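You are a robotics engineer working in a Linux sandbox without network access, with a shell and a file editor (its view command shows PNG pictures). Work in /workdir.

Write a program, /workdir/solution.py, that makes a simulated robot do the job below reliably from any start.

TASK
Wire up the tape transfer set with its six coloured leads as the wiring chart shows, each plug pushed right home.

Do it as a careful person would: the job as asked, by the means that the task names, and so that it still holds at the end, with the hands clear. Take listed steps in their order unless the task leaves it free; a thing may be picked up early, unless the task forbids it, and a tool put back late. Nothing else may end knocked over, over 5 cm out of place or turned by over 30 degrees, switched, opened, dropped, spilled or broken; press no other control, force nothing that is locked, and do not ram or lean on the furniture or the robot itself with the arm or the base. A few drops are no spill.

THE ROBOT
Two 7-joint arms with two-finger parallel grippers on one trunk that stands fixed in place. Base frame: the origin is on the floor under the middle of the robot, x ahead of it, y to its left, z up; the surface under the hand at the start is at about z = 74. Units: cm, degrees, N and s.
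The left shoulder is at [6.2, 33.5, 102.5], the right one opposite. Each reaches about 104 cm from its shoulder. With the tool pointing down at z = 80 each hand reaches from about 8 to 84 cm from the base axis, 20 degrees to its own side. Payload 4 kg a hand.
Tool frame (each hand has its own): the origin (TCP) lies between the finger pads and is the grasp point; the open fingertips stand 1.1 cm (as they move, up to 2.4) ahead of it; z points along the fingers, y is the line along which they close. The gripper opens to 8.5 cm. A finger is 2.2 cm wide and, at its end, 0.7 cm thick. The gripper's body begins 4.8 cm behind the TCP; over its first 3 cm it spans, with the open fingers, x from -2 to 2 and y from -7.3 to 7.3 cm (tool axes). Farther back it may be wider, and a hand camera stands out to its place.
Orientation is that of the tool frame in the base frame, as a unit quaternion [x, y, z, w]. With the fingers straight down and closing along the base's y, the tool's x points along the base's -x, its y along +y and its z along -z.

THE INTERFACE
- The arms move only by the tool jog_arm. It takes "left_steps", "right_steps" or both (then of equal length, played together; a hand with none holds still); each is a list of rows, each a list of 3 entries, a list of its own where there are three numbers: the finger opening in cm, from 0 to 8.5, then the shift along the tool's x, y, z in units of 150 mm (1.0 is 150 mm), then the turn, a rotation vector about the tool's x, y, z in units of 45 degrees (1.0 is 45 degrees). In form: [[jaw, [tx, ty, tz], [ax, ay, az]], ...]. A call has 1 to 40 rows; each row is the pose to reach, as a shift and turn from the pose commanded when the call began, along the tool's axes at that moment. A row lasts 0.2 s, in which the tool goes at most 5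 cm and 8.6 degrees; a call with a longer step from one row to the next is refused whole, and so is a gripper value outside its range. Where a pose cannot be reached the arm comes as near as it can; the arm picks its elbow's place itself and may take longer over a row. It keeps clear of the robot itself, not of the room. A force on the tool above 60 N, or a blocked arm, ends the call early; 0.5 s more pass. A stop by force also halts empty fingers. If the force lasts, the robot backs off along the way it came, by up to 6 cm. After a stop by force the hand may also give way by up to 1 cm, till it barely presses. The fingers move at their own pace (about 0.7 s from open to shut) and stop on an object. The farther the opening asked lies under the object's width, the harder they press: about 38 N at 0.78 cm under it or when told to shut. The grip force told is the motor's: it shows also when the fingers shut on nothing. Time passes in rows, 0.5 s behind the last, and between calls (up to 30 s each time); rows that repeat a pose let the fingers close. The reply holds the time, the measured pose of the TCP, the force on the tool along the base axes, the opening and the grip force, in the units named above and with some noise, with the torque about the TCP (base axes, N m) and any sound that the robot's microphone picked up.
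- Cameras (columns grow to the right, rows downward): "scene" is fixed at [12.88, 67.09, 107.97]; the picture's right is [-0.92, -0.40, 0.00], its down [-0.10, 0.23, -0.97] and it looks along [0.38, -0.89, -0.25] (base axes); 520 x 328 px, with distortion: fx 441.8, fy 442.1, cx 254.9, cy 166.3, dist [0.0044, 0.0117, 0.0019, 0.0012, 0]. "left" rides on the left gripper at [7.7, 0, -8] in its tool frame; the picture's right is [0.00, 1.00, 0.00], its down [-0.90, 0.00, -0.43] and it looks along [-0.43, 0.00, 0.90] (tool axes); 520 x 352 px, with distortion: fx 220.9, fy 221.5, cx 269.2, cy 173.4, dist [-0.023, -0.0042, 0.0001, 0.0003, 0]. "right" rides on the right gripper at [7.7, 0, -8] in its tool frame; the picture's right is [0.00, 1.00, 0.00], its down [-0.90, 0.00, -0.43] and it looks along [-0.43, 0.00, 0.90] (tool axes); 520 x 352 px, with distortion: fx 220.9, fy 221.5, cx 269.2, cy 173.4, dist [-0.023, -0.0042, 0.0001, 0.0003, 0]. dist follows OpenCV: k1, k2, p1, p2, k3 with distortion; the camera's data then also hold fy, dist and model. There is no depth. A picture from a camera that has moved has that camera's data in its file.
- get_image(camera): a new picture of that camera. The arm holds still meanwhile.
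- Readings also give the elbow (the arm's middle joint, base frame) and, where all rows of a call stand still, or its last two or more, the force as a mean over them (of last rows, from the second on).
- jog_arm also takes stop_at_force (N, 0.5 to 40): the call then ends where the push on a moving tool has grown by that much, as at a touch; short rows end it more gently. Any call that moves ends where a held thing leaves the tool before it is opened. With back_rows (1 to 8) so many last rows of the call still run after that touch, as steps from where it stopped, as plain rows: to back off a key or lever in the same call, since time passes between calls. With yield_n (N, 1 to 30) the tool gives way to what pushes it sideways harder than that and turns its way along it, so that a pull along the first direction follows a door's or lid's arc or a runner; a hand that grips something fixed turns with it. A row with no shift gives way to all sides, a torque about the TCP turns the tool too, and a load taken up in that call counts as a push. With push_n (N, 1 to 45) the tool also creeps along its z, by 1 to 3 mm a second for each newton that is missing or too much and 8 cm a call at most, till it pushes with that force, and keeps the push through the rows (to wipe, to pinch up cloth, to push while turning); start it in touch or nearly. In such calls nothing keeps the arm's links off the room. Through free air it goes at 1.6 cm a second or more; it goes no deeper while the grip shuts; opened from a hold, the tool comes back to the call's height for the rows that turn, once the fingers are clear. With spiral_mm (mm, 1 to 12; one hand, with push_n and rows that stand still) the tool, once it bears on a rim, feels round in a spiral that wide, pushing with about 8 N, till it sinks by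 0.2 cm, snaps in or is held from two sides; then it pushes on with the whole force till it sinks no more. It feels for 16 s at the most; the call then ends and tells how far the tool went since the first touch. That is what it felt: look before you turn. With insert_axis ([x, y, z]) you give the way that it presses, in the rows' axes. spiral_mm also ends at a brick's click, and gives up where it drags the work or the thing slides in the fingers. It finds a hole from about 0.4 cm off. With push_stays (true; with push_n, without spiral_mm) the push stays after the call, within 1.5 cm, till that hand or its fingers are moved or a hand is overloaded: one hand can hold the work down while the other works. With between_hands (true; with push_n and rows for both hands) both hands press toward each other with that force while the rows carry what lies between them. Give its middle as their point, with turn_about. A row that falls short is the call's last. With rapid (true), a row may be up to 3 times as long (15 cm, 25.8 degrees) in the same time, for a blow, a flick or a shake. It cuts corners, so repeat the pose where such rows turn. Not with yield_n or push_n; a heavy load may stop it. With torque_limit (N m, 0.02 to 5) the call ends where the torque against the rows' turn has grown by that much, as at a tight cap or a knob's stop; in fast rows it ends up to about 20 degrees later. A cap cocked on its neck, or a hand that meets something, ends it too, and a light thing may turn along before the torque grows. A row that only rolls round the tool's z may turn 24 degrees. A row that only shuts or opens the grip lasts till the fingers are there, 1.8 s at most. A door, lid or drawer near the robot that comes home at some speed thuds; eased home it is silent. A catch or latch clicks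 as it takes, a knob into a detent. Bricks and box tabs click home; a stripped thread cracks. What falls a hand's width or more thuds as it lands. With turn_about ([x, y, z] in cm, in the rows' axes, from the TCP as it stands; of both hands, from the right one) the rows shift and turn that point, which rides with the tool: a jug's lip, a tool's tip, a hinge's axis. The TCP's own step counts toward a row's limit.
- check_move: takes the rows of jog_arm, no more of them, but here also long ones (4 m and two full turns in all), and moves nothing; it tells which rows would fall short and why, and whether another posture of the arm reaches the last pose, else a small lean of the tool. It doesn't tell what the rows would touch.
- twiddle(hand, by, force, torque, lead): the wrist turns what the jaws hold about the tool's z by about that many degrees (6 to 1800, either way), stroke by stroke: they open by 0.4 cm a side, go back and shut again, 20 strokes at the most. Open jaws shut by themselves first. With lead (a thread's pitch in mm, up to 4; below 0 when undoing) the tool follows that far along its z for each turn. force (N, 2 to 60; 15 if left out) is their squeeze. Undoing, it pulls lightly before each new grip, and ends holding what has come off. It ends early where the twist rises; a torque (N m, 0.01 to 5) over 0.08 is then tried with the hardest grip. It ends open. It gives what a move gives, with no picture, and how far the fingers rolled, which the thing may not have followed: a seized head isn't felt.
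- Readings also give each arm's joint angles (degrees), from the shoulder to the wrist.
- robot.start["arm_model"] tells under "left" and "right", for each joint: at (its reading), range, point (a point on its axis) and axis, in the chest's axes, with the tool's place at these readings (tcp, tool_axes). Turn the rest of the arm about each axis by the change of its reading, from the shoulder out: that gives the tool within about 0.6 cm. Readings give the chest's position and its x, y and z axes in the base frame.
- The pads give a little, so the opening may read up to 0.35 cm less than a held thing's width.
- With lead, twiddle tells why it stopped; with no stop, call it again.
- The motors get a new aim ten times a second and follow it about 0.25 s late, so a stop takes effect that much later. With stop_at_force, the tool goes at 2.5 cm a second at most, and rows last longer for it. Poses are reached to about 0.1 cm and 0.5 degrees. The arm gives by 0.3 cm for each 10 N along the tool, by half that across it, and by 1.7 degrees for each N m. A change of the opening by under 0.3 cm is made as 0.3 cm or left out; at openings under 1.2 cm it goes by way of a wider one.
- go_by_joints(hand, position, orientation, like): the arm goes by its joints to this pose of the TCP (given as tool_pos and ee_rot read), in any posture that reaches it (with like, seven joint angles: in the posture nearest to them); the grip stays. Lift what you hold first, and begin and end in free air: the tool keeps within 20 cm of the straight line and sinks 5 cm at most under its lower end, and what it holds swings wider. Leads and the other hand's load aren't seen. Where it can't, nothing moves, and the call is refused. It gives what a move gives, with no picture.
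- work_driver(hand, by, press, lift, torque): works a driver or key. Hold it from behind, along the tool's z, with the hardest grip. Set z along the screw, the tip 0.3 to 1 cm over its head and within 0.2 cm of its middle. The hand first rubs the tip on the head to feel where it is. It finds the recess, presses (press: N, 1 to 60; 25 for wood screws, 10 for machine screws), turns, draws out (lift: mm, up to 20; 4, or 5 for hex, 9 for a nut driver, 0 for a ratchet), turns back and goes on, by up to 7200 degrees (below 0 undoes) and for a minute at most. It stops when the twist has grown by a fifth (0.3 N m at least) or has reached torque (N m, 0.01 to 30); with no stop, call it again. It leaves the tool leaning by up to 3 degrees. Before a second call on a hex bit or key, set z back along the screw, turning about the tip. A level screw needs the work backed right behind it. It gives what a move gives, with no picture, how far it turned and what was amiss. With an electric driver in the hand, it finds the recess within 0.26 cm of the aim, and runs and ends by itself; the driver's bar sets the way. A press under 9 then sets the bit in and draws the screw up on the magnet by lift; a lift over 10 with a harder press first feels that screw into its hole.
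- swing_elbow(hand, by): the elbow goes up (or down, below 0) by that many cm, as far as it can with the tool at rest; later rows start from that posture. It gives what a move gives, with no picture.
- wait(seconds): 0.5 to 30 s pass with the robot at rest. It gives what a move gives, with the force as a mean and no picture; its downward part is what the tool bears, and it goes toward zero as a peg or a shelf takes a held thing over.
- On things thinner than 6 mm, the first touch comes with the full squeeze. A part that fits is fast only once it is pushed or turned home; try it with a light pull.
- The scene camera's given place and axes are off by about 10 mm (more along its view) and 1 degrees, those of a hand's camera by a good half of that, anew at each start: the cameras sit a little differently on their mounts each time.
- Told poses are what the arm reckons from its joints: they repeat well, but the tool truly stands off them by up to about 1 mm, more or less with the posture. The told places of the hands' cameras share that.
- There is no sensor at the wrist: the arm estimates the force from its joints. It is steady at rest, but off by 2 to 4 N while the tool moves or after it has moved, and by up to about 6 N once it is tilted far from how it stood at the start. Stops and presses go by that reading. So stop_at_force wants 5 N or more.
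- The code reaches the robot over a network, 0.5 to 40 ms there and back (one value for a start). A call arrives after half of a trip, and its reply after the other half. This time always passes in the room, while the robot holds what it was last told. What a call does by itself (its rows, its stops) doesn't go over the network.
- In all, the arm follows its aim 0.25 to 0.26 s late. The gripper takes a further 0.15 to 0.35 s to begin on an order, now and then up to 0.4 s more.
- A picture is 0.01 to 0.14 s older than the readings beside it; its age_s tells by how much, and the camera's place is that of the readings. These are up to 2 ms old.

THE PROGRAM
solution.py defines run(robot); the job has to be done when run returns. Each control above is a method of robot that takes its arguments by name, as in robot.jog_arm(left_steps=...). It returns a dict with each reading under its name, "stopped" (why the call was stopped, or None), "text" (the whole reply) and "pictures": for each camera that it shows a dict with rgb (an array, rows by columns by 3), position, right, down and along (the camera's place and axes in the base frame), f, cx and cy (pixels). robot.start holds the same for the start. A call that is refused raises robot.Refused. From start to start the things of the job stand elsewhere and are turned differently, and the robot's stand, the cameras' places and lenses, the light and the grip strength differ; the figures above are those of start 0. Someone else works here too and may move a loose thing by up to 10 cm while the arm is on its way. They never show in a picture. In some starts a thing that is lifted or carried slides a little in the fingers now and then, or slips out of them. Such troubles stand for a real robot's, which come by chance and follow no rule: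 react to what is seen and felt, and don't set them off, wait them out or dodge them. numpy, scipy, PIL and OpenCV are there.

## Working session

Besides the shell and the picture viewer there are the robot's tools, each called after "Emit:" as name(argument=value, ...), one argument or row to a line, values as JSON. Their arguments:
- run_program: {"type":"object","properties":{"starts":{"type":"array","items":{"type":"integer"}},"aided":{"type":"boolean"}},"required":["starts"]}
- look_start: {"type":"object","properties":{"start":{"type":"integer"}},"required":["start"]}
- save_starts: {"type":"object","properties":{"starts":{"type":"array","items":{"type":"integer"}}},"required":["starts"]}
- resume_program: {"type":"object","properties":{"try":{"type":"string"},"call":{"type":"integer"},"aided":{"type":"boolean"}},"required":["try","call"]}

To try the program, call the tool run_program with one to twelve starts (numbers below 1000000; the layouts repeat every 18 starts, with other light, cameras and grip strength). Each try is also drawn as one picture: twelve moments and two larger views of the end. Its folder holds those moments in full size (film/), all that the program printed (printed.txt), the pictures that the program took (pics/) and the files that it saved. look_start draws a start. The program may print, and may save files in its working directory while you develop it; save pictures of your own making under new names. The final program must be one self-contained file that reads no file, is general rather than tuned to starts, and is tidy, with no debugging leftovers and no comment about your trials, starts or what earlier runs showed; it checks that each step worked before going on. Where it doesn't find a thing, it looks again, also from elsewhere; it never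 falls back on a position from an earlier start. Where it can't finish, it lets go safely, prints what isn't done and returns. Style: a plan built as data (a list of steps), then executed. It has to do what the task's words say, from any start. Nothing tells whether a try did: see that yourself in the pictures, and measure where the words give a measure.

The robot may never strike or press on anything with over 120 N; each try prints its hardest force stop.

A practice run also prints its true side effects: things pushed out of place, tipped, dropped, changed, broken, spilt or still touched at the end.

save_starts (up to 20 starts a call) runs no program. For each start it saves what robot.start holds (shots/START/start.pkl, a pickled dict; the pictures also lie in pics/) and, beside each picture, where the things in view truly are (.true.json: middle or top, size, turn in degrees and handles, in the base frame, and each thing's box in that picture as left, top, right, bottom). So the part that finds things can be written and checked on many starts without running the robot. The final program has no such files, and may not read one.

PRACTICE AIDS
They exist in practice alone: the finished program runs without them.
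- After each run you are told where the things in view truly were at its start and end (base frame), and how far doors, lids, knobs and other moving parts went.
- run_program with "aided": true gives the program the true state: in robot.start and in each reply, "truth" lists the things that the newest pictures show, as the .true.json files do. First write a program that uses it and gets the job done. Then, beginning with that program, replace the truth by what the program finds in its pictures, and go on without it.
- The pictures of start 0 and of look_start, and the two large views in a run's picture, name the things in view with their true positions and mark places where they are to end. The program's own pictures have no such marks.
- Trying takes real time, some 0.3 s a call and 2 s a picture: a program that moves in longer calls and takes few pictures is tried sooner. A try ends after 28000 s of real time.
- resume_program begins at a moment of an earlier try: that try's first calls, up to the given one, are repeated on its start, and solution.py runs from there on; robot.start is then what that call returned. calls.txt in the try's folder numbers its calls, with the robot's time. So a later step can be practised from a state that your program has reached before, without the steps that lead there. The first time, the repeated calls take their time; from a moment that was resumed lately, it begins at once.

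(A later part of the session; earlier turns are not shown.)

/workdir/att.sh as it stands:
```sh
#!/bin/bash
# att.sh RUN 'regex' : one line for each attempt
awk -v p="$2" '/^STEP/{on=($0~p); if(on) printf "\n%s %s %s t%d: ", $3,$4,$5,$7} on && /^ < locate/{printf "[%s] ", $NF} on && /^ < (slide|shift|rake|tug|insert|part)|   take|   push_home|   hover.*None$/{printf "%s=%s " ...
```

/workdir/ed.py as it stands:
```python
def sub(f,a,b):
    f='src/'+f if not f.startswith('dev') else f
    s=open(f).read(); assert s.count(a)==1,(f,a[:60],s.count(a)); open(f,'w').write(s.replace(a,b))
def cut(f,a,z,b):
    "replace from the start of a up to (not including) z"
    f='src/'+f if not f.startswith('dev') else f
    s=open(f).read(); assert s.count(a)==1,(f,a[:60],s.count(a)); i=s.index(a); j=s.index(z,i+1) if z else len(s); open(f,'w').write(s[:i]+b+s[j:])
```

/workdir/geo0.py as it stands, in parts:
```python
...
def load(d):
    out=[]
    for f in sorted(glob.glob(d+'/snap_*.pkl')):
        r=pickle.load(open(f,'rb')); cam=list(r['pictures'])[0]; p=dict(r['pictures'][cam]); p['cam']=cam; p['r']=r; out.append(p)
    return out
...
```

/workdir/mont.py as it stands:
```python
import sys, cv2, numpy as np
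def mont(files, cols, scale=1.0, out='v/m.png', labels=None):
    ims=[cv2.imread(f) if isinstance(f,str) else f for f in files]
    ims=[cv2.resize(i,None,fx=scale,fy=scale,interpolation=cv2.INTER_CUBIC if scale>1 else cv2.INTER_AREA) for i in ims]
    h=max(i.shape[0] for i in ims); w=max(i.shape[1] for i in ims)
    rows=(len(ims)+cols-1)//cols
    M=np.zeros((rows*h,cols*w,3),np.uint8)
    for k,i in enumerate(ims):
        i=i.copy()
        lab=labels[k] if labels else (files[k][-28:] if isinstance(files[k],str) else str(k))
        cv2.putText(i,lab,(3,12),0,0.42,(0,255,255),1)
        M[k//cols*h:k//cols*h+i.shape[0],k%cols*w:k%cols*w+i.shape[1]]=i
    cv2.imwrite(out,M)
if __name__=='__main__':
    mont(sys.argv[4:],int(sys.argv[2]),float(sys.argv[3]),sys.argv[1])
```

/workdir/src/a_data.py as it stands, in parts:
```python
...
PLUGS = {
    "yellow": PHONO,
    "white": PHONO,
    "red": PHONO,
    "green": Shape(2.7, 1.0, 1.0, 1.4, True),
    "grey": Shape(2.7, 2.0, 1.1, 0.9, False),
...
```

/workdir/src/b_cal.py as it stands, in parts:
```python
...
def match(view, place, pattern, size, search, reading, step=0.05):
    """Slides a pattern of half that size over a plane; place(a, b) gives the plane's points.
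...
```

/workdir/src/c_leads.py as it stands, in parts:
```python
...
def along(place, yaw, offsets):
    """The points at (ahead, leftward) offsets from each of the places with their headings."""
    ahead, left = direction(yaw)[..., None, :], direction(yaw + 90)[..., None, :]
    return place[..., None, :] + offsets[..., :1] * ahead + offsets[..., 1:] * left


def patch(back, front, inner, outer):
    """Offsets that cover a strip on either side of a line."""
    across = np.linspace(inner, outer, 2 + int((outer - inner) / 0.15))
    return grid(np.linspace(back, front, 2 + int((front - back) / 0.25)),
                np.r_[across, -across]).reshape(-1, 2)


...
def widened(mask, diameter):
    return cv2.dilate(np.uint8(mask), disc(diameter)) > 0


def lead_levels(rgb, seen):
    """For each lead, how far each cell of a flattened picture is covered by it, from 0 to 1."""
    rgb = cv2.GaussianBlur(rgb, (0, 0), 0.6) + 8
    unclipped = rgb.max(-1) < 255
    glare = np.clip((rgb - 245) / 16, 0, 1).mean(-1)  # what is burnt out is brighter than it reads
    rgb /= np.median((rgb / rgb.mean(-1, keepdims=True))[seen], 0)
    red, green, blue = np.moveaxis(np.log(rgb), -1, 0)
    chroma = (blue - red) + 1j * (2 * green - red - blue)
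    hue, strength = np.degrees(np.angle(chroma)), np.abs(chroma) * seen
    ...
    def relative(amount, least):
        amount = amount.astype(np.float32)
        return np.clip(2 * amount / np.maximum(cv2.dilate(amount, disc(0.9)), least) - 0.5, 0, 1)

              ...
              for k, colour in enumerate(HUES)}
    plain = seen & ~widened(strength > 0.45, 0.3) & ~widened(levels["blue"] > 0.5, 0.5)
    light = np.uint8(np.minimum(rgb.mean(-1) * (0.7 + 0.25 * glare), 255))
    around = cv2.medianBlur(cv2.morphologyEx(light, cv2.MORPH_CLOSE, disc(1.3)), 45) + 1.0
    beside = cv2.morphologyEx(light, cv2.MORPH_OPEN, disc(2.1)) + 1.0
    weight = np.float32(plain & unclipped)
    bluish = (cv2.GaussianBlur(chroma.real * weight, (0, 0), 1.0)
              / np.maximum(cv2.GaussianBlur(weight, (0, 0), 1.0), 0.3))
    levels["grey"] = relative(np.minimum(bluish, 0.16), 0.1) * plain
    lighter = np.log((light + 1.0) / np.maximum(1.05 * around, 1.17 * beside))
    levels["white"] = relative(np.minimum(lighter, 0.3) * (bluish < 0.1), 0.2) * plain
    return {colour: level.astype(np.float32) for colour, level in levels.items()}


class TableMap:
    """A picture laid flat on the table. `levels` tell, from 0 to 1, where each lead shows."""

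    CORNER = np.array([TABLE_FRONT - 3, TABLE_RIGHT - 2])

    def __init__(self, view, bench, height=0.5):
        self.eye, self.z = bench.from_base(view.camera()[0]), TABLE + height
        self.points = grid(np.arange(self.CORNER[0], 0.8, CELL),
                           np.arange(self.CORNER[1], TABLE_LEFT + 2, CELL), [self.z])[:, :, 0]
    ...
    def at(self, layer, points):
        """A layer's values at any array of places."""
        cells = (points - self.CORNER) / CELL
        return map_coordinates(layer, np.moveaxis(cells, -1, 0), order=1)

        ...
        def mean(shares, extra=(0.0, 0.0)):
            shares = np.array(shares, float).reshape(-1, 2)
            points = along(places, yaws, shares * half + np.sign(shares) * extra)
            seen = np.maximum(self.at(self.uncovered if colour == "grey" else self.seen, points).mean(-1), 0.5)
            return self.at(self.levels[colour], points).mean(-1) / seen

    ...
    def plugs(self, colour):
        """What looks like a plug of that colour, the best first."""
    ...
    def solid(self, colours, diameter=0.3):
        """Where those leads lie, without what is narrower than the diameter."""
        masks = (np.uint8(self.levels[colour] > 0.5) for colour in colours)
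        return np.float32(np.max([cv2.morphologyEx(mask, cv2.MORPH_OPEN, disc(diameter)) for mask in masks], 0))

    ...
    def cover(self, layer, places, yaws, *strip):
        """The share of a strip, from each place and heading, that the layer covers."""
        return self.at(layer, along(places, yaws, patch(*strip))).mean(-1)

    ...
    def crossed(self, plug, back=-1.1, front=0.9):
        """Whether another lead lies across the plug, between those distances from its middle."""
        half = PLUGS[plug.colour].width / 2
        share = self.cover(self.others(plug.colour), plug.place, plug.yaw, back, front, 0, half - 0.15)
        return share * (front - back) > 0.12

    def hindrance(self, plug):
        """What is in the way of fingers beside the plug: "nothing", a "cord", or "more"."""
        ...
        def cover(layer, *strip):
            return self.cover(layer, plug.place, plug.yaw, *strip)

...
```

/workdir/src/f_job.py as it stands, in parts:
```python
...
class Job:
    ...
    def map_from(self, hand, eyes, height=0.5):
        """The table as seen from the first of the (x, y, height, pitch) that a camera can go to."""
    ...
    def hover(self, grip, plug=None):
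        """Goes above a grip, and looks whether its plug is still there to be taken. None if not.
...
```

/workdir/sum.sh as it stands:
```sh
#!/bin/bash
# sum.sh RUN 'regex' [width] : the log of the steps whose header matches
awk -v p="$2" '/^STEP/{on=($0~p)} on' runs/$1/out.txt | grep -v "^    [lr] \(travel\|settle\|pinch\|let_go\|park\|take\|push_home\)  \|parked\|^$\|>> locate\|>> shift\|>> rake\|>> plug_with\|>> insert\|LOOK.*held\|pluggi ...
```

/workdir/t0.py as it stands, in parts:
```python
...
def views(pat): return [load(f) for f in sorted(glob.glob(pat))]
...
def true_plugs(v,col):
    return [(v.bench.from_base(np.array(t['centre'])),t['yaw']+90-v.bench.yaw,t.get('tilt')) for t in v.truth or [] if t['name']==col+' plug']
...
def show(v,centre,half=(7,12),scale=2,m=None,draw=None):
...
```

View /workdir/runs/029_start607/film.png

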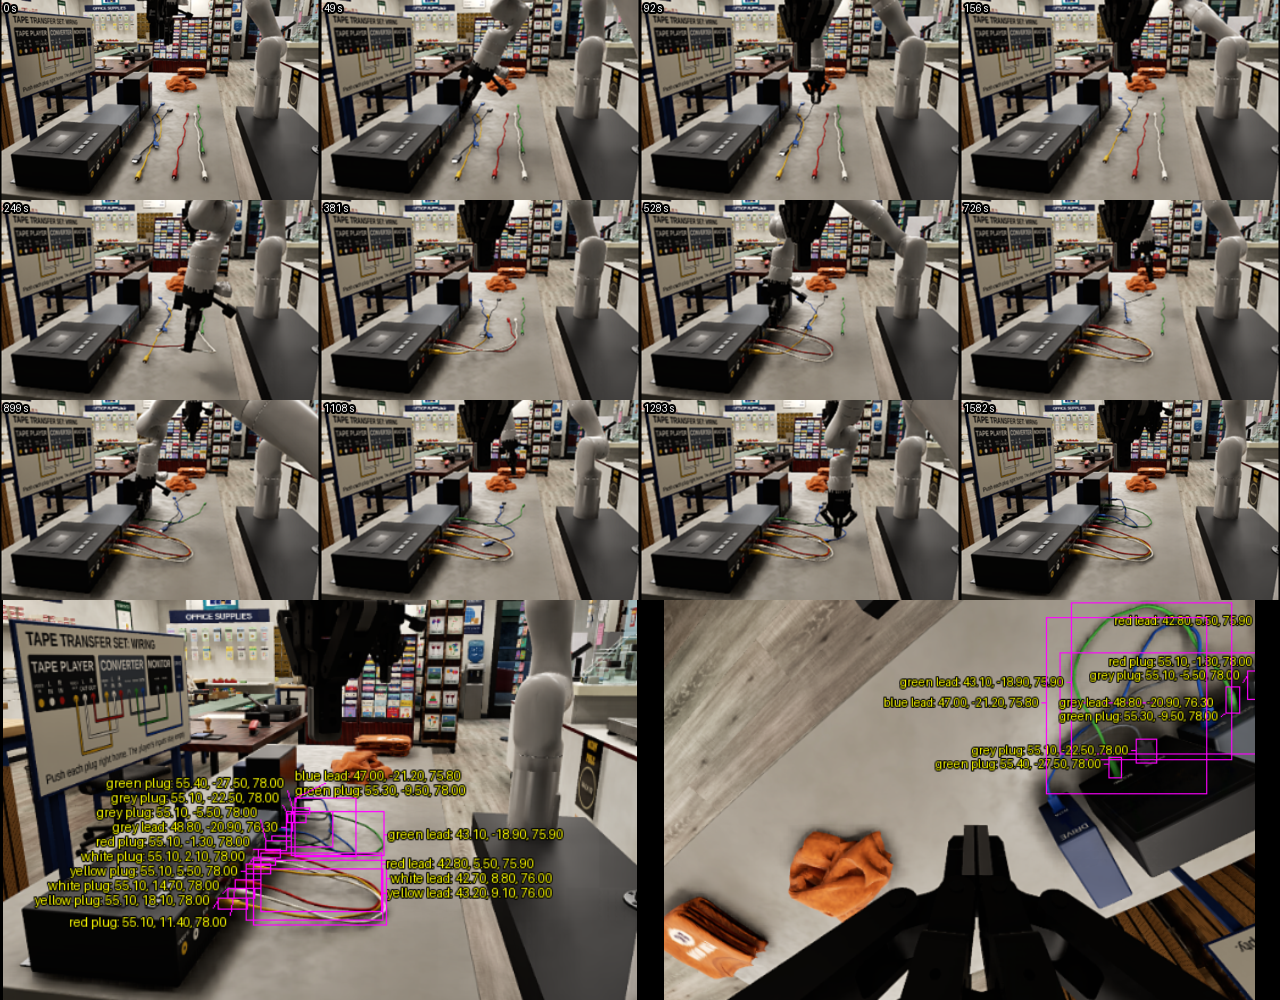

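```bash
cd /workdir && ./att.sh 029_start661 'white' | cut -c1-220; echo; ./att.sh 029_start643 'grey|confirm blue|plug_in blue' | cut -c1-220; grep -n -B12 -A6 "pop" runs/029_start643/out.txt | sed 's/  */ /g' | cut -c1-200
```

```text
white n=0 t t0: [0.93)] 
white left n=0 t235: [1.00)] nothing hover=None insert=True 
white left n=1 t288: [1.00)] nothing hover=None insert=True 
white left n=2 t297: [0.99)] nothing hover=None shift=True 
white left n=3 t308: [0.99)] nothing take=True shift=True 
white left n=4 t338: [1.00)] nothing hover=None insert=True 
white left n=5 t349: [1.00)] nothing hover=None shift=True 
white left n=6 t361: [1.00)] nothing take=True shift=True 
white left n=7 t394: [1.00)] nothing hover=None insert=True 
white left n=8 t405: [1.00)] nothing hover=None shift=True 
white left n=9 t416: [1.00)] nothing take=True shift=True 
white left n=10 t450: [1.00)] nothing hover=None insert=True 
white left n=11 t461: [1.00)] nothing hover=None shift=True 
white left n=12 t473: [1.00)] nothing take=True shift=True 
white left n=13 t502: [0.98)] nothing hover=None insert=True 
white left n=14 t513: [0.99)] nothing take=True shift=True 
white left n=15 t545: [0.96)] nothing hover=None insert=True 
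white right n=0 t569: [1.00)] nothing take=True push_home=home insert=True 
white left n=0 t1348: [0.95)] nothing hover=None insert=True 
white right n=0 t1363: 
white left n=1 t1400: [0.90)] nothing hover=None shift=True 
white left n=2 t1412: [0.93)] nothing take=True shift=True 
white left n=3 t1446: [0.91)] nothing hover=None insert=True 
white left n=4 t1460: [0.94)] nothing hover=None shift=True 
white left n=5 t1468: [0.92)] nothing take=True shift=True 
white left n=6 t1496: [0.93)] nothing hover=None insert=True 
white left n=7 t1504: [0.95)] nothing hover=None shift=True 
white left n=8 t1512: [0.93)] nothing take=True shift=True 
white left n=9 t1543: [0.95)] nothing hover=None insert=True 
white left n=10 t1552: [0.87)] nothing hover=None shift=True 
white left n=11 t1560: [0.98)] nothing take=True shift=True 
white left n=12 t1589: [0.90)] nothing FAIL(pinch_flat) take=True push_home=home insert=True 
white left n=0 t1643: 
white right n=0 t1646: 


grey n=0 t t0: [0.98)] nothing take=True shift=True 
grey n=1 t t0: [0.93)] 
grey n=0 t t0: [0.93)] 
grey n=0 t t0: [0.83)] 
grey n=0 t t0: [0.93)] 
grey n=0 t t0: [0.33)] 
blue left n=0 t763: [1.00)] nothing take=True push_home=amiss insert=True 
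grey left n=0 t868: [0.87)] cord 
blue left n=1 t873: [1.00)] cord take=True shift=True 
blue left n=2 t902: [1.00)] nothing take=True push_home=home insert=True 
grey left n=1 t955: [0.81)] more slide=False take=True shift=True 
grey left n=2 t988: [0.67)] cord hover=None shift=True 
grey left n=3 t996: [0.58)] cord take=True FAIL(drag) FAIL(let_go) part=True 
grey left n=4 t1021: [0.68)] more slide=False hover=None shift=True 
grey left n=5 t1029: [0.78)] more slide=False take=True tug=True 
grey left n=6 t1069: [0.79)] cord slide=True 
grey left n=7 t1091: [0.72)] nothing take=True push_home=amiss insert=True 
grey left n=8 t1144: [0.77)] nothing take=True push_home=home insert=True 
grey right n=0 t1195: [0.83)] more 
blue right n=0 t1252: [1.00)] more 
grey right n=1 t1258: [0.82)] more slide=True 
grey right n=2 t1276: [0.92)] nothing take=True push_home=home insert=True 
blue right n=1 t1325: [1.00)] nothing take=True push_home=home insert=True 
grey left n=0 t1382: 
grey right n=0 t1390: 
blue left n=0 t1397: [0.97)] cord 
blue right n=0 t1411: 
blue left n=1 t1419: [0.98)] cord shift=False part=False shift=False slide=False take=True shift=True 
blue left n=2 t1452: [0.97)] nothing take=True push_home=home insert=True 
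grey left n=0 t1500: 
grey right n=0 t1508: 
blue left n=0 t1515: 
blue right n=0 t1517: 
1141- l take [ -7.23 -31.64 78.03 -10. 8. 0. ] e [ 0.03 -0.02 0. -0.48 -0.16 -0.09] F [ 1.2 0.1 -1.9] w 1.48 q t 1004.3
1142- l settle [ -7.23 -31.64 78.03 -10. 8. 0. ] e [ 0.04 -0.02 0. 0.1 -0.16 -0.13] F [ 1.3 -0.4 -2. ] w 1.48 q t 1005.2
1143- l take [ -7.23 -31.64 77.08 -10. 8. 0. ] e [ 0.05 -0.02 0.04 0.1 -0.16 -0.13] F [ 1.4 -2.1 -0.5] w 1.48 q t 1006.3
1144- l pinch [ -7.23 -31.64 76.33 -10. 8. 0. ] e [ 0.02 -0.01 0.33 0.1 -0.16 -0.13] F [0.1 0.1 2.7] w 1.51 q t 1007.6
1145- l pinch [ -7.23 -31.64 76.71 -10. 8. 0. ] e [ 0.04 -0.01 0.02 0.1 -0.16 -0.13] F [ 1. -0.9 -2.3] w 1.48 q t 1008.5
1146- l pinch [ -7.23 -31.64 76.71 -10. 8. 0. ] e [ 0.04 -0.01 0.03 0.1 -0.16 -0.13] F [ 1.2 -0.8 -2.3] w 1.0 q t 1009.6
1147- l pinch [ -7.23 -31.64 76.71 -10. 8. 0. ] e [ 0.05 0. 0.03 0.1 -0.16 -0.13] F [ 1.4 -0.8 -2.3] w 0.65 q t 1011.0
1148- l pinch [ -7.23 -31.64 76.71 -10. 8. 0. ] e [ 0.07 0.01 0.03 0.1 -0.28 -0.14] F [ 1.8 -0.2 -2.3] w 0.2 q t 1012.5
1149- take [Grip(left, [ -7.23 -31.64 76.53 -10. 8. 0. ], 1.50, 0.45, 0.45), .] -> True
1150- l drag FAIL [ -5.68 -37.44 79.03 -10. 8. 0. ] e [-0.56 4.13 -0.52 0.84 -0.69 0.59] F [ 1.7 2.5 -2.6] w 0.2 q [ 40 60 -24 62 31 58 122] stopped in row 14 (left hand): the force on the tool change
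1151- l lay_down [ -6.24 -33.31 76.68 -9.16 7.31 0.59] e [-0.02 -0.18 0.17 -0.12 0.24 -0.09] F [-1.1 0.7 0.3] w 0.2 q t 1017.3
1152- l let_go [ -6.24 -33.31 76.68 -9.16 7.31 0.59] e [ 0.03 -0.21 0.14 -0.11 0.23 0.03] F [-1.3 -0.8 -1.6] w 1.48 q t 1018.8
1153: l let_go FAIL [ -6.24 -33.31 82.68 -9.16 7.31 0.59] e [-0.35 0.7 -3.1 0.03 -2.25 0.74] F [-2.7 0.7 -3. ] w 1.48 q [ 39 60 -25 61 29 62 124] heard: pop stops so far: 1 stopped in row 3 (left hand
1154- l let_go [ -6.59 -32.61 79.58 -9.13 5.07 1.33] e [ 0.2 -0.04 0.39 -0.11 0.11 0.01] F [ 0.3 -0.9 -2.5] w 0.0 q stops so far: 1 t 1021.9
1155- < part [Plug(grey, [-11.37 -29.2 ], 11.12, 0.58)] -> True
1156-AGAIN plug_in grey left 3 took 26
1157-
1158-STEP plug_in grey left n=4 t 1021.9
1159->> locate [4, grey, left]
```

```bash
cd /workdir && ./sum.sh 029_start661 'white left n=(0|1|2|3) ' 200 | head -50; cat tshow.py | head -40; cat raw.py
```

```text
STEP plug_in white left n=0 t 235.9
L40  loose_plugs [., white, left] -> [Plug(white, [-25.57 2.17], 94.64, 1.00)]
L41  loose_plugs [., white, left] -> [Plug(white, [-25.62 2.27], 94.54, 1.00)]
 < locate [0, white, left] -> Plug(white, [-25.62 2.27], 94.54, 1.00)
 hindrance [Plug(white, [-25.62 2.27], 94.54, 1.00)] -> nothing
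L42  hover [Grip(left, [-25.57 1.64 76.53 94.54 8. 0. ], 2.20, 1.20, 1.20), Plug(white, [-25.62 2.27], 94.54, 1.00)] -> None
 < insert [Plug(white, [-25.62 2.27], 94.54, 1.00), .] -> True
AGAIN plug_in white left 0 took 9
STEP plug_in white left n=1 t 288.1
L47  loose_plugs [., white, left] -> [Plug(white, [-25.57 2.17], 94.72, 1.00)]
L48  loose_plugs [., white, left] -> [Plug(white, [-25.64 2.24], 94.99, 1.00)]
 < locate [1, white, left] -> Plug(white, [-25.64 2.24], 94.99, 1.00)
 hindrance [Plug(white, [-25.64 2.24], 94.99, 1.00)] -> nothing
 hindrance [Plug(white, [-25.64 2.24], 94.99, 1.00)] -> nothing
L49  hover [Grip(left, [-25.58 1.61 76.53 94.99 8. 0. ], 2.20, 1.20, 1.20), Plug(white, [-25.64 2.24], 94.99, 1.00)] -> None
 < insert [Plug(white, [-25.64 2.24], 94.99, 1.00), .] -> True
AGAIN plug_in white left 1 took 9
STEP plug_in white left n=2 t 297.3
L50  loose_plugs [., white, left] -> [Plug(white, [-25.56 2.19], 94.14, 1.00)]
L51  loose_plugs [., white, left] -> [Plug(white, [-25.6 2.23], 94.92, 0.99)]
 < locate [2, white, left] -> Plug(white, [-25.6 2.23], 94.92, 0.99)
 hindrance [Plug(white, [-25.6 2.23], 94.92, 0.99)] -> nothing
 hindrance [Plug(white, [-25.6 2.23], 94.92, 0.99)] -> nothing
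 hindrance [Plug(white, [-25.6 2.23], 94.92, 0.99)] -> nothing
 carrying_grip [Plug(white, [-25.6 2.23], 94.92, 0.99)] -> Grip(left, [-25.57 1.93 76.4 94.92 0. 0. ], 2.20, 1.20, 1.20)
 laying_pose [Plug(white, [-25.6 2.23], 94.92, 0.99), Grip(left, [-25.57 1.93 76.4 94.92 0. 0. ], 2.20, 1.20, 1.20), [-25.6 2.23], 0.00] -> [-22.05 3.93 76.4 79.92 0. 0. ]
L52  hover [Grip(left, [-25.57 1.93 76.4 94.92 0. 0. ], 2.20, 1.20, 1.20), Plug(white, [-25.6 2.23], 94.92, 0.99)] -> None
 < shift [Plug(white, [-25.6 2.23], 94.92, 0.99), Grip(left, [-25.57 1.93 76.4 94.92 0. 0. ], 2.20, 1.20, 1.20), [-25.6 2.23]] -> True
AGAIN plug_in white left 2 took 11
STEP plug_in white left n=3 t 308.6
L53  loose_plugs [., white, left] -> [Plug(white, [-25.56 2.21], 94.27, 1.00)]
L54  loose_plugs [., white, left] -> [Plug(white, [-25.64 2.2 ], 94.81, 0.99)]
 < locate [3, white, left] -> Plug(white, [-25.64 2.2 ], 94.81, 0.99)
 hindrance [Plug(white, [-25.64 2.2 ], 94.81, 0.99)] -> nothing
 hindrance [Plug(white, [-25.64 2.2 ], 94.81, 0.99)] -> nothing
 cord_grip [., white, left, arr(40, 2), arr(40,)] -> Grip(left, [-25.38 -1.89 76.4 90.81 0. 0. ], 1.50, 0.45, 0.45)
 laying_pose [Plug(white, [-25.64 2.2 ], 94.81, 0.99), Grip(left, [-25.38 -1.89 76.4 90.81 0. 0. ], 1.50, 0.45, 0.45), [-25.64 2.2 ], 0.00] -> [-25.74 1.11 76.4 90.81 0. 0. ]
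 hover [Grip(left, [-25.38 -1.89 76.4 90.81 0. 0. ], 1.50, 0.45, 0.45), None] -> Grip(left, [-25.38 -1.89 76.4 90.81 0. 0. ], 1.50, 0.45, 0.45)
 take [Grip(left, [-25.38 -1.89 76.4 90.81 0. 0. ], 1.50, 0.45, 0.45), .] -> True
 l drag [-25.74 1.11 78.9 90.81 0. 0. ] e [0.05 0.05 0.03 -0.07 -0.24 0.08] F [0.2 -1.3 1.6] w 0.27 q t 332.6
 l lay_down [-25.74 1.11 76.55 90.81 0. 0. ] e [-0. 0. 0.01 -0.07 -0.24 0.08] F [1.9 -3.2 1.2] w 0.27 q t 334.2
 < shift [Plug(white, [-25.64 2.2 ], 94.81, 0.99), Grip(left, [-25.38 -1.89 76.4 90.81 0. 0. ], 1.50, 0.45, 0.45), [-25.64 2.2 ]] -> True
AGAIN plug_in white left 3 took 30
STEP confirm white left n=0 t 1348.1
L192  loose_plugs [., white, left] -> [Plug(white, [-24.7 6.99], 49.53, 1.00)]
L193  loose_plugs [., white, left] -> [Plug(white, [-24.7 6.96], 47.98, 0.95)]
 < locate [0, white, left] -> Plug(white, [-24.7 6.96], 47.98, 0.95)
 hindrance [Plug(white, [-24.7 6.96], 47.98, 0.95)] -> nothing
 hindrance [Plug(white, [-24.7 6.96], 47.98, 0.95)] -> nothing
L194  hover [Grip(right, [-25.12 6.49 76.53 47.98 8. 0. ], 2.20, 1.20, 1.20), Plug(white, [-24.7 6.96], 47.98, 0.95)] -> None
# tshow.py RUN 'step regex' ... : the close look of each attempt
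from t0 import *
import re
ims=[];lab=[]
for run,pat in zip(sys.argv[1::2],sys.argv[2::2]):
    for b in open('runs/%s/out.txt'%run).read().split('\nSTEP ')[1:]:
        h=b.split('\n')[0]
        if not re.search(pat,h): continue
        m=re.search(r'< locate .*-> Plug\(\w+, \[\s*(\S+)\s+(\S+)\s*\], (\S+), (\S+)\)',b)
        if not m: continue
        x,y,yaw,sc=map(float,m.groups()); s=b[:m.start()]
        k=max(s.rfind('%.2f'%x+' '),s.rfind(m.group(1)+' ')); n=re.findall(r'LOOK (\d+)',s[:k] if k>0 else s)[-1]
        v=views('runs/%s/snap_%03d*'%(run,int(n)))[0]
        def draw(im,px,m):
            cv2.circle(im,px((x,y)),3,(255,0,255),-1)
            t=re.search(r'laying_pose.*-> \[\s*(\S+)\s+(\S+)',b)
            if t: cv2.arrowedLine(im,px((x,y)),px((float(t.group(1)),float(t.group(2)))),(0,0,0),1)
        im=show(v,(x,y),(12,13),1,draw=draw); ims.append(im[:,:im.shape[1]//2]); lab.append(run[-2:]+' '+' '.join(h.split()[1:-2])+' L'+n)
mont(ims,6,1,'v/m.png',lab)
from t0 import *
# raw.py RUN n n n : raw pictures
ims=[];lab=[]
for run,n in zip(sys.argv[1::2],sys.argv[2::2]):
    v=views('runs/%s/snap_%03d*'%(run,int(n)))[0]; ims.append(cv2.resize(bgr(255*(v.picture['rgb']/255)**.8),None,fx=1.5,fy=1.5,interpolation=cv2.INTER_CUBIC)); lab.append(v.tag)
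mont(ims,2,1,'v/m.png',lab)
```

```bash
cd /workdir && cat t0.py | head -50; cat > h1.py <<'EOF'
from t0 import *
ims=[]
for n in (42,49,194):
    v=views('runs/029_start661/snap_%03d*'%n)[0]; m=TableMap(v,v.bench)
    P=m.plugs('white'); print(n,P[:2],[m.crossed(p) for p in P[:2]])
    p=P[0]; half=.6
    for c in PLUGS: print('  ',c,m.cover(m.solid([c]),p.place,p.yaw,-1.1,.9,0,half-.15).round(2),m.cover(m.levels[c],p.place,p.yaw,-1.1,.9,0,half-.15).round(2))
    ims.append(show(v,tuple(p.place),(5,5),3))
mont(ims,2,1,'v/m.png')
EOF
python h1.py
```

```text
import sys,glob,pickle,time
exec(''.join(open(f).read() for f in sorted(glob.glob('src/*.py'))))
np.set_printoptions(precision=2,suppress=True,linewidth=200)
from mont import mont
def load(f):
    r=pickle.load(open(f,'rb')); v=View(r['picture'],r['hand'],r['tool'],r['opening'],r['mount']); v.bench=Bench(*r['bench']); v.bench.socket_y=r['socket_y']
    v.truth=r['truth']; v.file=f; v.name=f.split('/')[-1][9:-4]; v.tag=f.split('start')[-1].replace('/snap','')[:-4]; return v
def views(pat): return [load(f) for f in sorted(glob.glob(pat))]
def bgr(rgb): return np.clip(rgb[...,::-1],0,255).astype(np.uint8).copy()
def true_plugs(v,col):
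    return [(v.bench.from_base(np.array(t['centre'])),t['yaw']+90-v.bench.yaw,t.get('tilt')) for t in v.truth or [] if t['name']==col+' plug']
PAL=dict(yellow=(0,220,255),white=(255,255,255),red=(0,0,255),green=(0,200,0),grey=(255,0,255),blue=(255,100,0))
def show(v,centre,half=(7,12),scale=2,m=None,draw=None):
    m=m or TableMap(v,v.bench)
    P=grid(centre[0]+np.arange(half[0],-half[0],-.1/scale),centre[1]+np.arange(half[1],-half[1],-.1/scale),[74.5])[:,:,0]
    im=bgr(255*(v.colours(v.bench.to_base(P))/255)**.8)
    L=np.clip(sum(m.at(m.levels[c],P[...,:2])[...,None]*PAL[c] for c in PAL)+40*(1-m.at(m.seen,P[...,:2]))[...,None],0,255).astype(np.uint8)
    px=lambda p:(int((centre[1]+half[1]-p[1])*10*scale),int((centre[0]+half[0]-p[0])*10*scale))
    if draw: draw(im,px,m)
    return np.hstack([im,L])
42 [Plug(colour='white', place=array([-25.62,   2.3 ]), yaw=np.float64(92.9166091758135), score=np.float32(0.8976773))] [np.True_]
   yellow 0.0 0.0
   white 0.68 0.68
   red 0.0 0.0
   green 0.0 0.0
   grey 0.93 0.92
   blue 0.0 0.0
49 [Plug(colour='white', place=array([-25.31,   0.75]), yaw=np.float64(-77.60002761357418), score=np.float32(0.38923752))] [np.True_]
   yellow 0.0 0.0
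   white 0.48 0.56
   red 0.0 0.0
   green 0.0 0.0
   grey 0.84 0.79
   blue 0.0 0.0
194 [Plug(colour='white', place=array([-24.42,   7.16]), yaw=np.float64(48.5000815673709), score=np.float32(0.975697))] [np.True_]
   yellow 0.0 0.0
   white 0.79 0.79
   red 0.0 0.0
   green 0.0 0.0
   grey 0.91 0.89
   blue 0.0 0.0
```

View /workdir/v/m.png

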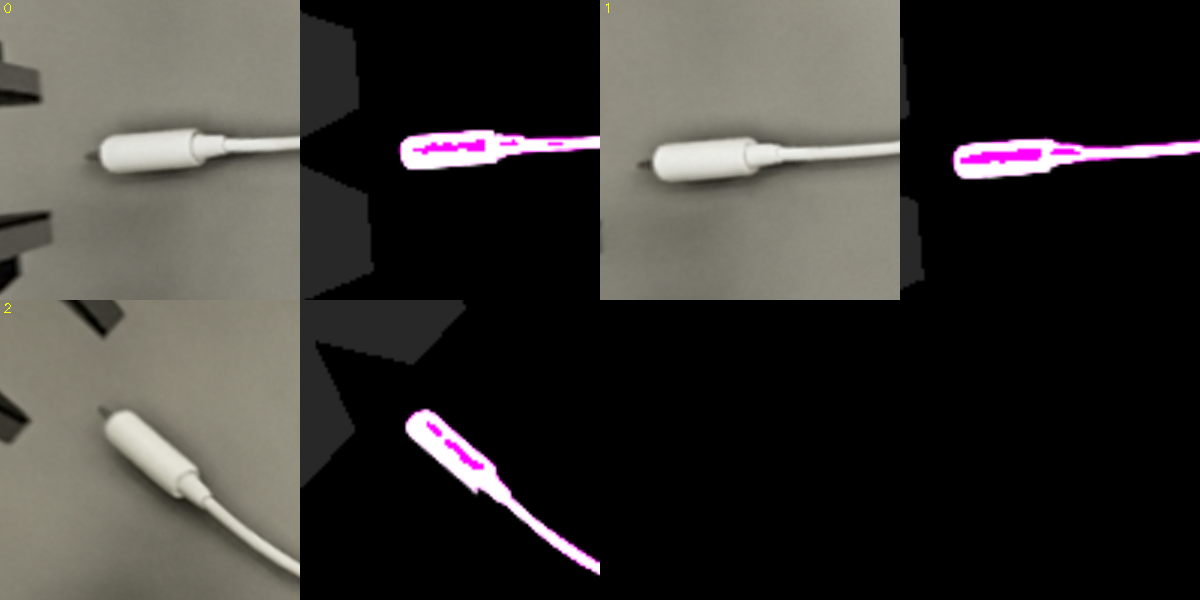

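```bash
cd /workdir && cat > wg.py <<'EOF'
from t0 import *
import random, re
src=open('src/c_leads.py').read()
i=src.index('def lead_levels'); j=src.index('class TableMap')
code=src[i:j].replace('    return {colour: level','    STASH.update(bluish=bluish,lighter=lighter,light=light,around=around,beside=beside,plain=plain,rgb=rgb)\n    return {colour: level')
STASH={}; exec(code)
random.seed(int(sys.argv[1])); out=[]
dirs=sorted(d for d in glob.glob('runs/0[12]*_start*') if int(d[5:8])>=16)[int(sys.argv[1])::2]
for d in dirs:
    fs=sorted(glob.glob(d+'/snap_*hover.pkl')+glob.glob(d+'/snap_*map_from.pkl'))
    if not fs: continue
    log=open(d+'/out.txt').read()
    # looks that belong to grey or white steps
    ns=[int(n) for b in log.split('\nSTEP ')[1:] if re.match(r'\w+ (grey|white)',b) and not b.startswith('confirm') for n in re.findall(r'LOOK (\d+) (?:hover|map_from)',b)]
    random.shuffle(ns)
    for n in ns[:14]:
        v=views(d+'/snap_%03d*'%n)[0]
        if not v.truth: continue
        m=TableMap(v,v.bench)
        for c in ('white','grey'):
            for p,yaw,t in true_plugs(v,c):
                if p[2]>74.7 or p[0]>-2: continue
                best=None
                pl=[q for q in m.plugs(c) if np.linalg.norm(q.place-p[:2])<1.0]
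                place,yw=(pl[0].place,pl[0].yaw) if pl else (p[:2],yaw)
                pts=along(place,np.float64(yw),patch(-0.8,0.8,0,0.25 if c=='white' else 0.5))
                if m.at(m.seen,pts).min()<1: continue
                g=lambda k: m.at(STASH[k].astype(np.float32),pts)
                if g('plain').mean()<0.9: continue
                out.append((d,n,v.name,c,pl[0].score if pl else 0,np.percentile(g('bluish'),[10,50,90]),np.percentile(g('lighter'),[10,50,90]),np.median(g('light')),np.median(g('around')),np.median(g('beside'))))
pickle.dump(out,open('wg%s.pkl'%sys.argv[1],'wb')); print(len(out))
EOF
time (OMP_NUM_THREADS=1 python wg.py 0 & OMP_NUM_THREADS=1 python wg.py 1; wait)
```

```text
Traceback (most recent call last):
  File "/workdir/wg.py", line 29, in <module>
    if g('plain').mean()<0.9: continue
       ~^^^^^^^^^
  File "/workdir/wg.py", line 28, in <lambda>
    g=lambda k: m.at(STASH[k].astype(np.float32),pts)
                     ~~~~~^^^
KeyError: 'plain'
Traceback (most recent call last):
  File "/workdir/wg.py", line 29, in <module>
    if g('plain').mean()<0.9: continue
       ~^^^^^^^^^
  File "/workdir/wg.py", line 28, in <lambda>
    g=lambda k: m.at(STASH[k].astype(np.float32),pts)
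                     ~~~~~^^^
KeyError: 'plain'

real	0m1.454s
user	0m1.919s
sys	0m0.237s
```

```bash
cd /workdir && sed -i 's/^STASH={}; exec(code)/import t0; STASH=t0.STASH={}; exec(code,t0.__dict__)/' wg.py && time (OMP_NUM_THREADS=1 python wg.py 0 & OMP_NUM_THREADS=1 python wg.py 1; wait) && cat > wg2.py <<'EOF'
import pickle,numpy as np,cv2
R=pickle.load(open('wg0.pkl','rb'))+pickle.load(open('wg1.pkl','rb'))
im=np.full((700,1000,3),255,np.uint8)
X=lambda l:int(100+(l+0.6)*500); Y=lambda b:int(650-(b+0.1)*1200)
for l in np.arange(-.6,1.2,.2): cv2.line(im,(X(l),0),(X(l),700),(220,)*3); cv2.putText(im,'%.1f'%l,(X(l),690),0,.4,(0,0,0))
for b in np.arange(-.1,.45,.05): cv2.line(im,(0,Y(b)),(1000,Y(b)),(220,)*3); cv2.putText(im,'%.2f'%b,(5,Y(b)),0,.4,(0,0,0))
for r in R:
    col=(255,0,255) if r[3]=='grey' else (255,100,0)
    if r[4]<0.5: cv2.drawMarker(im,(X(r[6][1]),Y(r[5][1])),col,1,7)
    else: cv2.circle(im,(X(r[6][1]),Y(r[5][1])),2,col,-1)
cv2.imwrite('v/m.png',im); print(len(R))
EOF
python wg2.py
```

```text
755
727
1482
real	5m36.926s
user	10m38.841s
sys	0m6.519s
```

View /workdir/v/m.png

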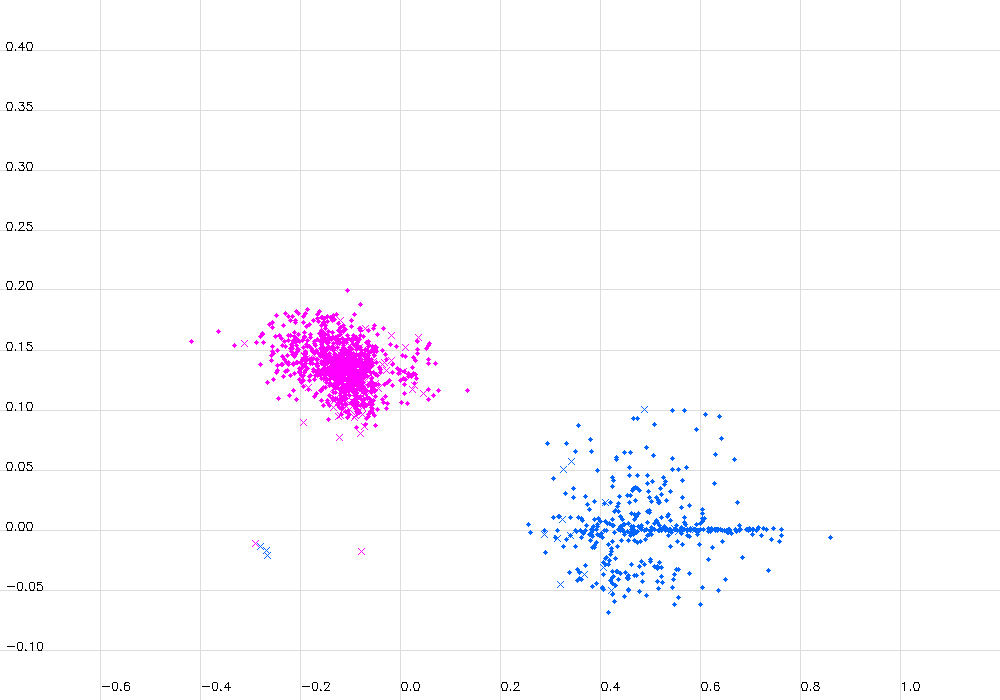

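```bash
cd /workdir && python - <<'EOF'
import pickle,numpy as np
R=pickle.load(open('wg0.pkl','rb'))+pickle.load(open('wg1.pkl','rb'))
g=np.array([r[6][2] for r in R if r[3]=='grey']); w=np.array([r[6][0] for r in R if r[3]=='white' and r[4]>0.3])
print('grey p90',np.percentile(g,[50,90,99,99.7,100]).round(2),'white p10',np.percentile(w,[0,0.5,1,5,50]).round(2))
print(sorted({r[0][5:] for r in R if r[3]=='white' and r[5][1]>0.055}))
EOF
mkdir -p old/src029 && cp src/*.py old/src029/ && cat > e32.py <<'EOF'
from ed import *
cut('c_leads.py','''    levels["grey"] = relative(''','''    return {colour: level.astype''','''    lighter = np.log((light + 1.0) / np.maximum(1.05 * around, 1.17 * beside))
    brilliant = lighter > 0.28  # too light for the grey lead, whatever its tinge
    levels["grey"] = relative(np.minimum(bluish, 0.16), 0.1) * plain * ~widened(brilliant, 0.3)
    levels["white"] = relative(np.minimum(lighter, 0.3) * ((bluish < 0.1) | brilliant), 0.2) * plain
''')
EOF
python e32.py && cat > wg3.py <<'EOF'
from t0 import *
import random,re,t0
new=t0.lead_levels
src=open('old/src029/c_leads.py').read(); exec(src[src.index('def lead_levels'):src.index('class TableMap')],t0.__dict__); old=t0.lead_levels
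k=int(sys.argv[1]); random.seed(k)
R=pickle.load(open('wg%d.pkl'%k,'rb'))
sel={(r[0],r[1]) for r in R if (r[3]=='white' and r[5][1]>0.05) or (r[3]=='grey' and r[6][2]>0.1)}
al=sorted({(r[0],r[1]) for r in R}); sel|=set(random.sample(al,130))
n=0
for d,i in sorted(sel):
    v=views(d+'/snap_%03d*'%i)[0]; res=[]
    for f in (old,new):
        t0.lead_levels=f; m=TableMap(v,v.bench)
        res.append({c:[(p,m.hindrance(p)) for p in m.plugs(c) if p.score>0.3] for c in ('white','grey')})
    for c in ('white','grey'):
        a,b=res[0][c],res[1][c]; n+=1
        same=len(a)==len(b) and all(np.linalg.norm(p.place-q.place)<0.08 and abs(p.score-q.score)<0.08 and h==g for (p,h),(q,g) in zip(a,b))
        if not same:
            T=[p for p,_,_ in true_plugs(v,c)]
            s=lambda L:' '.join('(%.2f %s d%.1f)'%(p.score,h,min([np.linalg.norm(p.place-t[:2]) for t in T] or [99])) for p,h in L)
            print(d[5:],i,v.name[:5],c,s(a),'=>',s(b))
print('n',n)
EOF
time (OMP_NUM_THREADS=1 python wg3.py 0 > w0.txt & OMP_NUM_THREADS=1 python wg3.py 1 > w1.txt; wait); cat w0.txt w1.txt | cut -c1-200 | head -90
```

```text
grey p90 [-0.08  0.01  0.51  0.79  1.14] white p10 [0.19 0.22 0.24 0.29 0.43]
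['022_start307', '022_start320', '022_start322', '024_start409', '024_start413', '027_start607', '027_start628', '028_start628', '028_start661', '029_start607', '029_start661']
016_start23 51 map_f grey (0.80 nothing d23.5) (0.77 cord d4.4) (0.53 nothing d24.6) (0.48 nothing d30.4) (0.44 more d27.8) => (0.80 nothing d23.5) (0.73 cord d4.3) (0.53 nothing d24.6) (0.48 nothing 
016_start23 69 map_f grey (0.87 nothing d28.5) (0.64 nothing d25.4) (0.57 nothing d23.2) (0.48 cord d24.2) (0.44 more d17.9) => (0.78 nothing d28.3) (0.64 nothing d25.4) (0.57 nothing d23.2) (0.48 cor
016_start26 95 map_f grey (0.84 nothing d0.1) => (0.99 nothing d0.1)
017_start200 93 map_f grey (0.72 nothing d0.2) => (0.64 more d0.2)
017_start200 94 map_f grey (0.85 nothing d0.2) => (0.71 nothing d0.2)
017_start202 59 map_f grey (0.66 nothing d0.2) => (0.74 nothing d0.1)
017_start202 66 map_f grey (0.79 nothing d0.1) => (0.88 nothing d0.1)
017_start208 29 map_f grey (0.58 nothing d0.1) => (0.75 nothing d0.1)
017_start23 25 map_f grey (0.63 nothing d0.2) => (0.82 nothing d0.2)
017_start30 162 map_f grey (0.70 cord d0.8) (0.33 more d1.3) => (0.89 nothing d0.1)
018_start209 15 map_f grey (0.97 nothing d0.2) (0.96 nothing d0.1) => (0.98 nothing d0.1) (0.97 nothing d0.2)
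022_start308 32 map_f grey (0.43 more d1.0) => (0.56 nothing d0.4)
022_start308 36 map_f grey (0.46 nothing d0.6) => (0.69 nothing d0.3)
022_start308 59 map_f grey (0.34 more d0.7) => 
022_start320 17 map_f grey (0.43 more d0.6) => (0.40 more d0.3)
022_start320 18 map_f grey (0.49 nothing d0.7) => (0.64 nothing d0.1)
022_start320 32 map_f grey (0.76 cord d0.8) => (0.88 cord d0.1)
022_start320 34 map_f grey (0.47 nothing d0.9) => (0.66 nothing d0.3)
022_start320 50 map_f grey (0.32 more d0.8) => 
023_start319 9 map_f grey (0.63 nothing d0.6) => (0.76 nothing d0.2)
023_start319 14 map_f grey (0.76 nothing d0.5) => (0.98 nothing d0.3)
024_start401 15 map_f grey (0.80 nothing d0.2) => (0.91 nothing d0.2)
024_start413 17 map_f grey (0.52 more d1.0) => (0.59 cord d0.1)
024_start413 30 map_f grey (0.38 more d0.9) => 
024_start413 38 map_f grey (0.38 more d0.9) => 
024_start413 69 map_f grey (0.49 cord d0.4) => 
024_start416 27 map_f grey (0.81 nothing d0.2) => (0.90 nothing d0.2)
026_start500 23 map_f grey (0.61 cord d0.2) => (0.73 cord d0.1)
026_start500 24 map_f grey (0.80 cord d0.2) => (0.91 cord d0.2)
026_start500 98 map_f grey (0.88 nothing d0.1) => (0.98 nothing d0.1)
026_start516 374 map_f grey (0.62 cord d0.2) (0.59 cord d15.7) (0.35 more d0.6) => (0.62 cord d0.2) (0.58 more d15.7) (0.35 more d0.7)
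027_start607 52 hover white (0.46 more d1.0) => (0.99 nothing d0.3)
027_start607 64 map_f grey (0.50 nothing d1.0) (0.34 more d12.4) => (0.57 nothing d0.1) (0.34 more d12.4)
027_start607 111 map_f grey (0.56 nothing d0.9) => (0.79 nothing d0.0)
027_start607 120 map_f grey (0.50 cord d0.6) => (0.43 more d0.8)
027_start607 144 map_f grey (0.70 nothing d0.5) (0.65 more d0.3) => (0.65 more d0.3) (0.53 nothing d0.0)
027_start611 15 map_f grey (0.74 cord d0.1) => (0.91 cord d0.2)
028_start611 14 map_f grey (0.72 nothing d0.2) => (0.81 nothing d0.2)
028_start611 15 map_f grey (0.70 nothing d0.2) => (0.88 nothing d0.2)
028_start611 28 map_f grey (0.89 nothing d0.1) => (0.92 nothing d0.2)
028_start619 15 map_f grey (0.73 nothing d0.2) => (0.86 nothing d0.2)
028_start619 91 map_f grey (0.81 nothing d0.2) => (1.00 nothing d0.3)
029_start607 16 hover grey (0.82 nothing d0.9) => (0.82 nothing d0.5)
029_start607 36 map_f grey (0.52 more d0.4) => (0.34 more d0.5)
029_start607 78 map_f grey (0.67 nothing d0.8) (0.30 more d16.5) => (0.75 nothing d0.4) (0.30 more d16.5)
029_start607 218 map_f grey (0.68 nothing d0.6) => (0.72 nothing d0.1)
029_start642 35 map_f grey (0.42 more d1.3) => (0.42 more d0.5)
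029_start660 58 map_f grey (0.64 nothing d0.1) (0.63 nothing d0.6) => (0.66 nothing d0.3) (0.63 nothing d0.6)
029_start682 31 map_f grey (0.40 more d0.9) => (0.49 cord d1.1)
n 318
016_start19 15 map_f grey (0.60 nothing d0.2) => (0.87 nothing d0.1)
016_start19 40 map_f grey (0.45 more d0.4) => (0.32 more d0.7)
016_start19 75 map_f grey (0.65 nothing d0.3) => (0.84 nothing d0.1)
016_start19 94 map_f grey (0.77 nothing d0.1) => (0.99 nothing d0.1)
016_start27 16 map_f grey (0.62 nothing d0.8) => (0.80 nothing d0.0)
016_start27 27 map_f grey (0.56 cord d0.2) => (0.74 cord d0.1)
016_start27 75 map_f grey (0.46 nothing d0.6) => (0.48 nothing d0.1)
016_start27 136 map_f grey (0.71 nothing d0.9) => (0.94 nothing d0.2)
017_start27 14 map_f grey (0.53 nothing d0.7) => (0.80 nothing d0.1)
017_start27 16 map_f grey (0.57 nothing d0.9) => (0.86 nothing d0.1)
017_start27 29 map_f grey (0.60 nothing d0.6) => (0.58 nothing d0.3)
017_start27 85 map_f grey (0.49 nothing d0.8) => (0.66 cord d0.1)
022_start307 14 map_f grey (0.49 nothing d1.8) (0.48 nothing d0.8) => (0.49 nothing d1.8) (0.44 more d0.3)
022_start322 14 map_f grey (0.46 nothing d0.7) => (0.66 nothing d0.1)
022_start322 19 map_f grey (0.55 nothing d0.1) => (0.76 nothing d0.1)
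022_start322 65 hover grey (0.52 more d0.3) => (0.62 more d0.1)
024_start407 54 map_f grey (0.48 nothing d0.4) => (0.52 nothing d0.6)
026_start512 90 map_f grey (0.76 cord d0.1) => (0.85 cord d0.1)
026_start512 91 map_f grey (0.71 cord d0.0) => (0.78 more d0.2)
026_start515 62 map_f grey (0.50 nothing d0.6) => (0.59 nothing d0.2)
027_start612 86 map_f grey (0.83 nothing d0.2) => (0.93 nothing d0.1)
027_start628 14 map_f grey (0.38 more d0.8) => (0.35 more d0.1)
027_start628 30 map_f grey (0.42 more d0.7) => (0.43 more d0.0)
027_start628 33 map_f grey (0.64 nothing d0.7) => (0.91 nothing d0.1)
027_start628 34 map_f grey (0.35 more d0.4) => 
027_start628 39 hover grey (0.80 cord d0.8) => (0.82 nothing d0.2)
027_start628 48 map_f grey (0.35 more d0.4) => 
027_start628 74 map_f grey (0.41 more d1.0) => (0.48 nothing d0.2)
027_start628 147 map_f grey (0.66 nothing d0.7) => (0.88 nothing d0.2)
028_start607 60 map_f grey (0.54 nothing d0.9) (0.34 more d12.1) => (0.65 nothing d0.0) (0.34 more d12.1)
028_start628 22 map_f grey (0.37 more d0.1) => (0.45 nothing d0.1)
028_start628 39 hover grey (0.76 nothing d0.2) => (0.72 nothing d0.1)
028_start628 59 map_f grey (0.41 more d0.5) => (0.45 more d0.6)
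028_start661 14 map_f grey (0.42 more d0.2) => (0.62 nothing d0.3)
028_start661 20 hover grey (0.84 nothing d0.6) => (0.93 nothing d0.2)
028_start661 47 map_f grey (0.53 more d0.5) => (0.32 more d0.7)
028_start661 53 map_f white (0.95 cord d0.2) => (0.99 nothing d0.2)
028_start661 53 map_f grey (0.55 nothing d0.8) (0.45 more d0.1) => (0.45 more d0.1) (0.45 more d0.3)
028_start661 85 map_f grey (0.55 more d0.9) => (0.71 cord d0.3)
028_start661 156 map_f grey (0.79 cord d1.0) => (0.97 cord d0.2)
real	2m13.630s
user	4m20.944s
sys	0m1.177s
```

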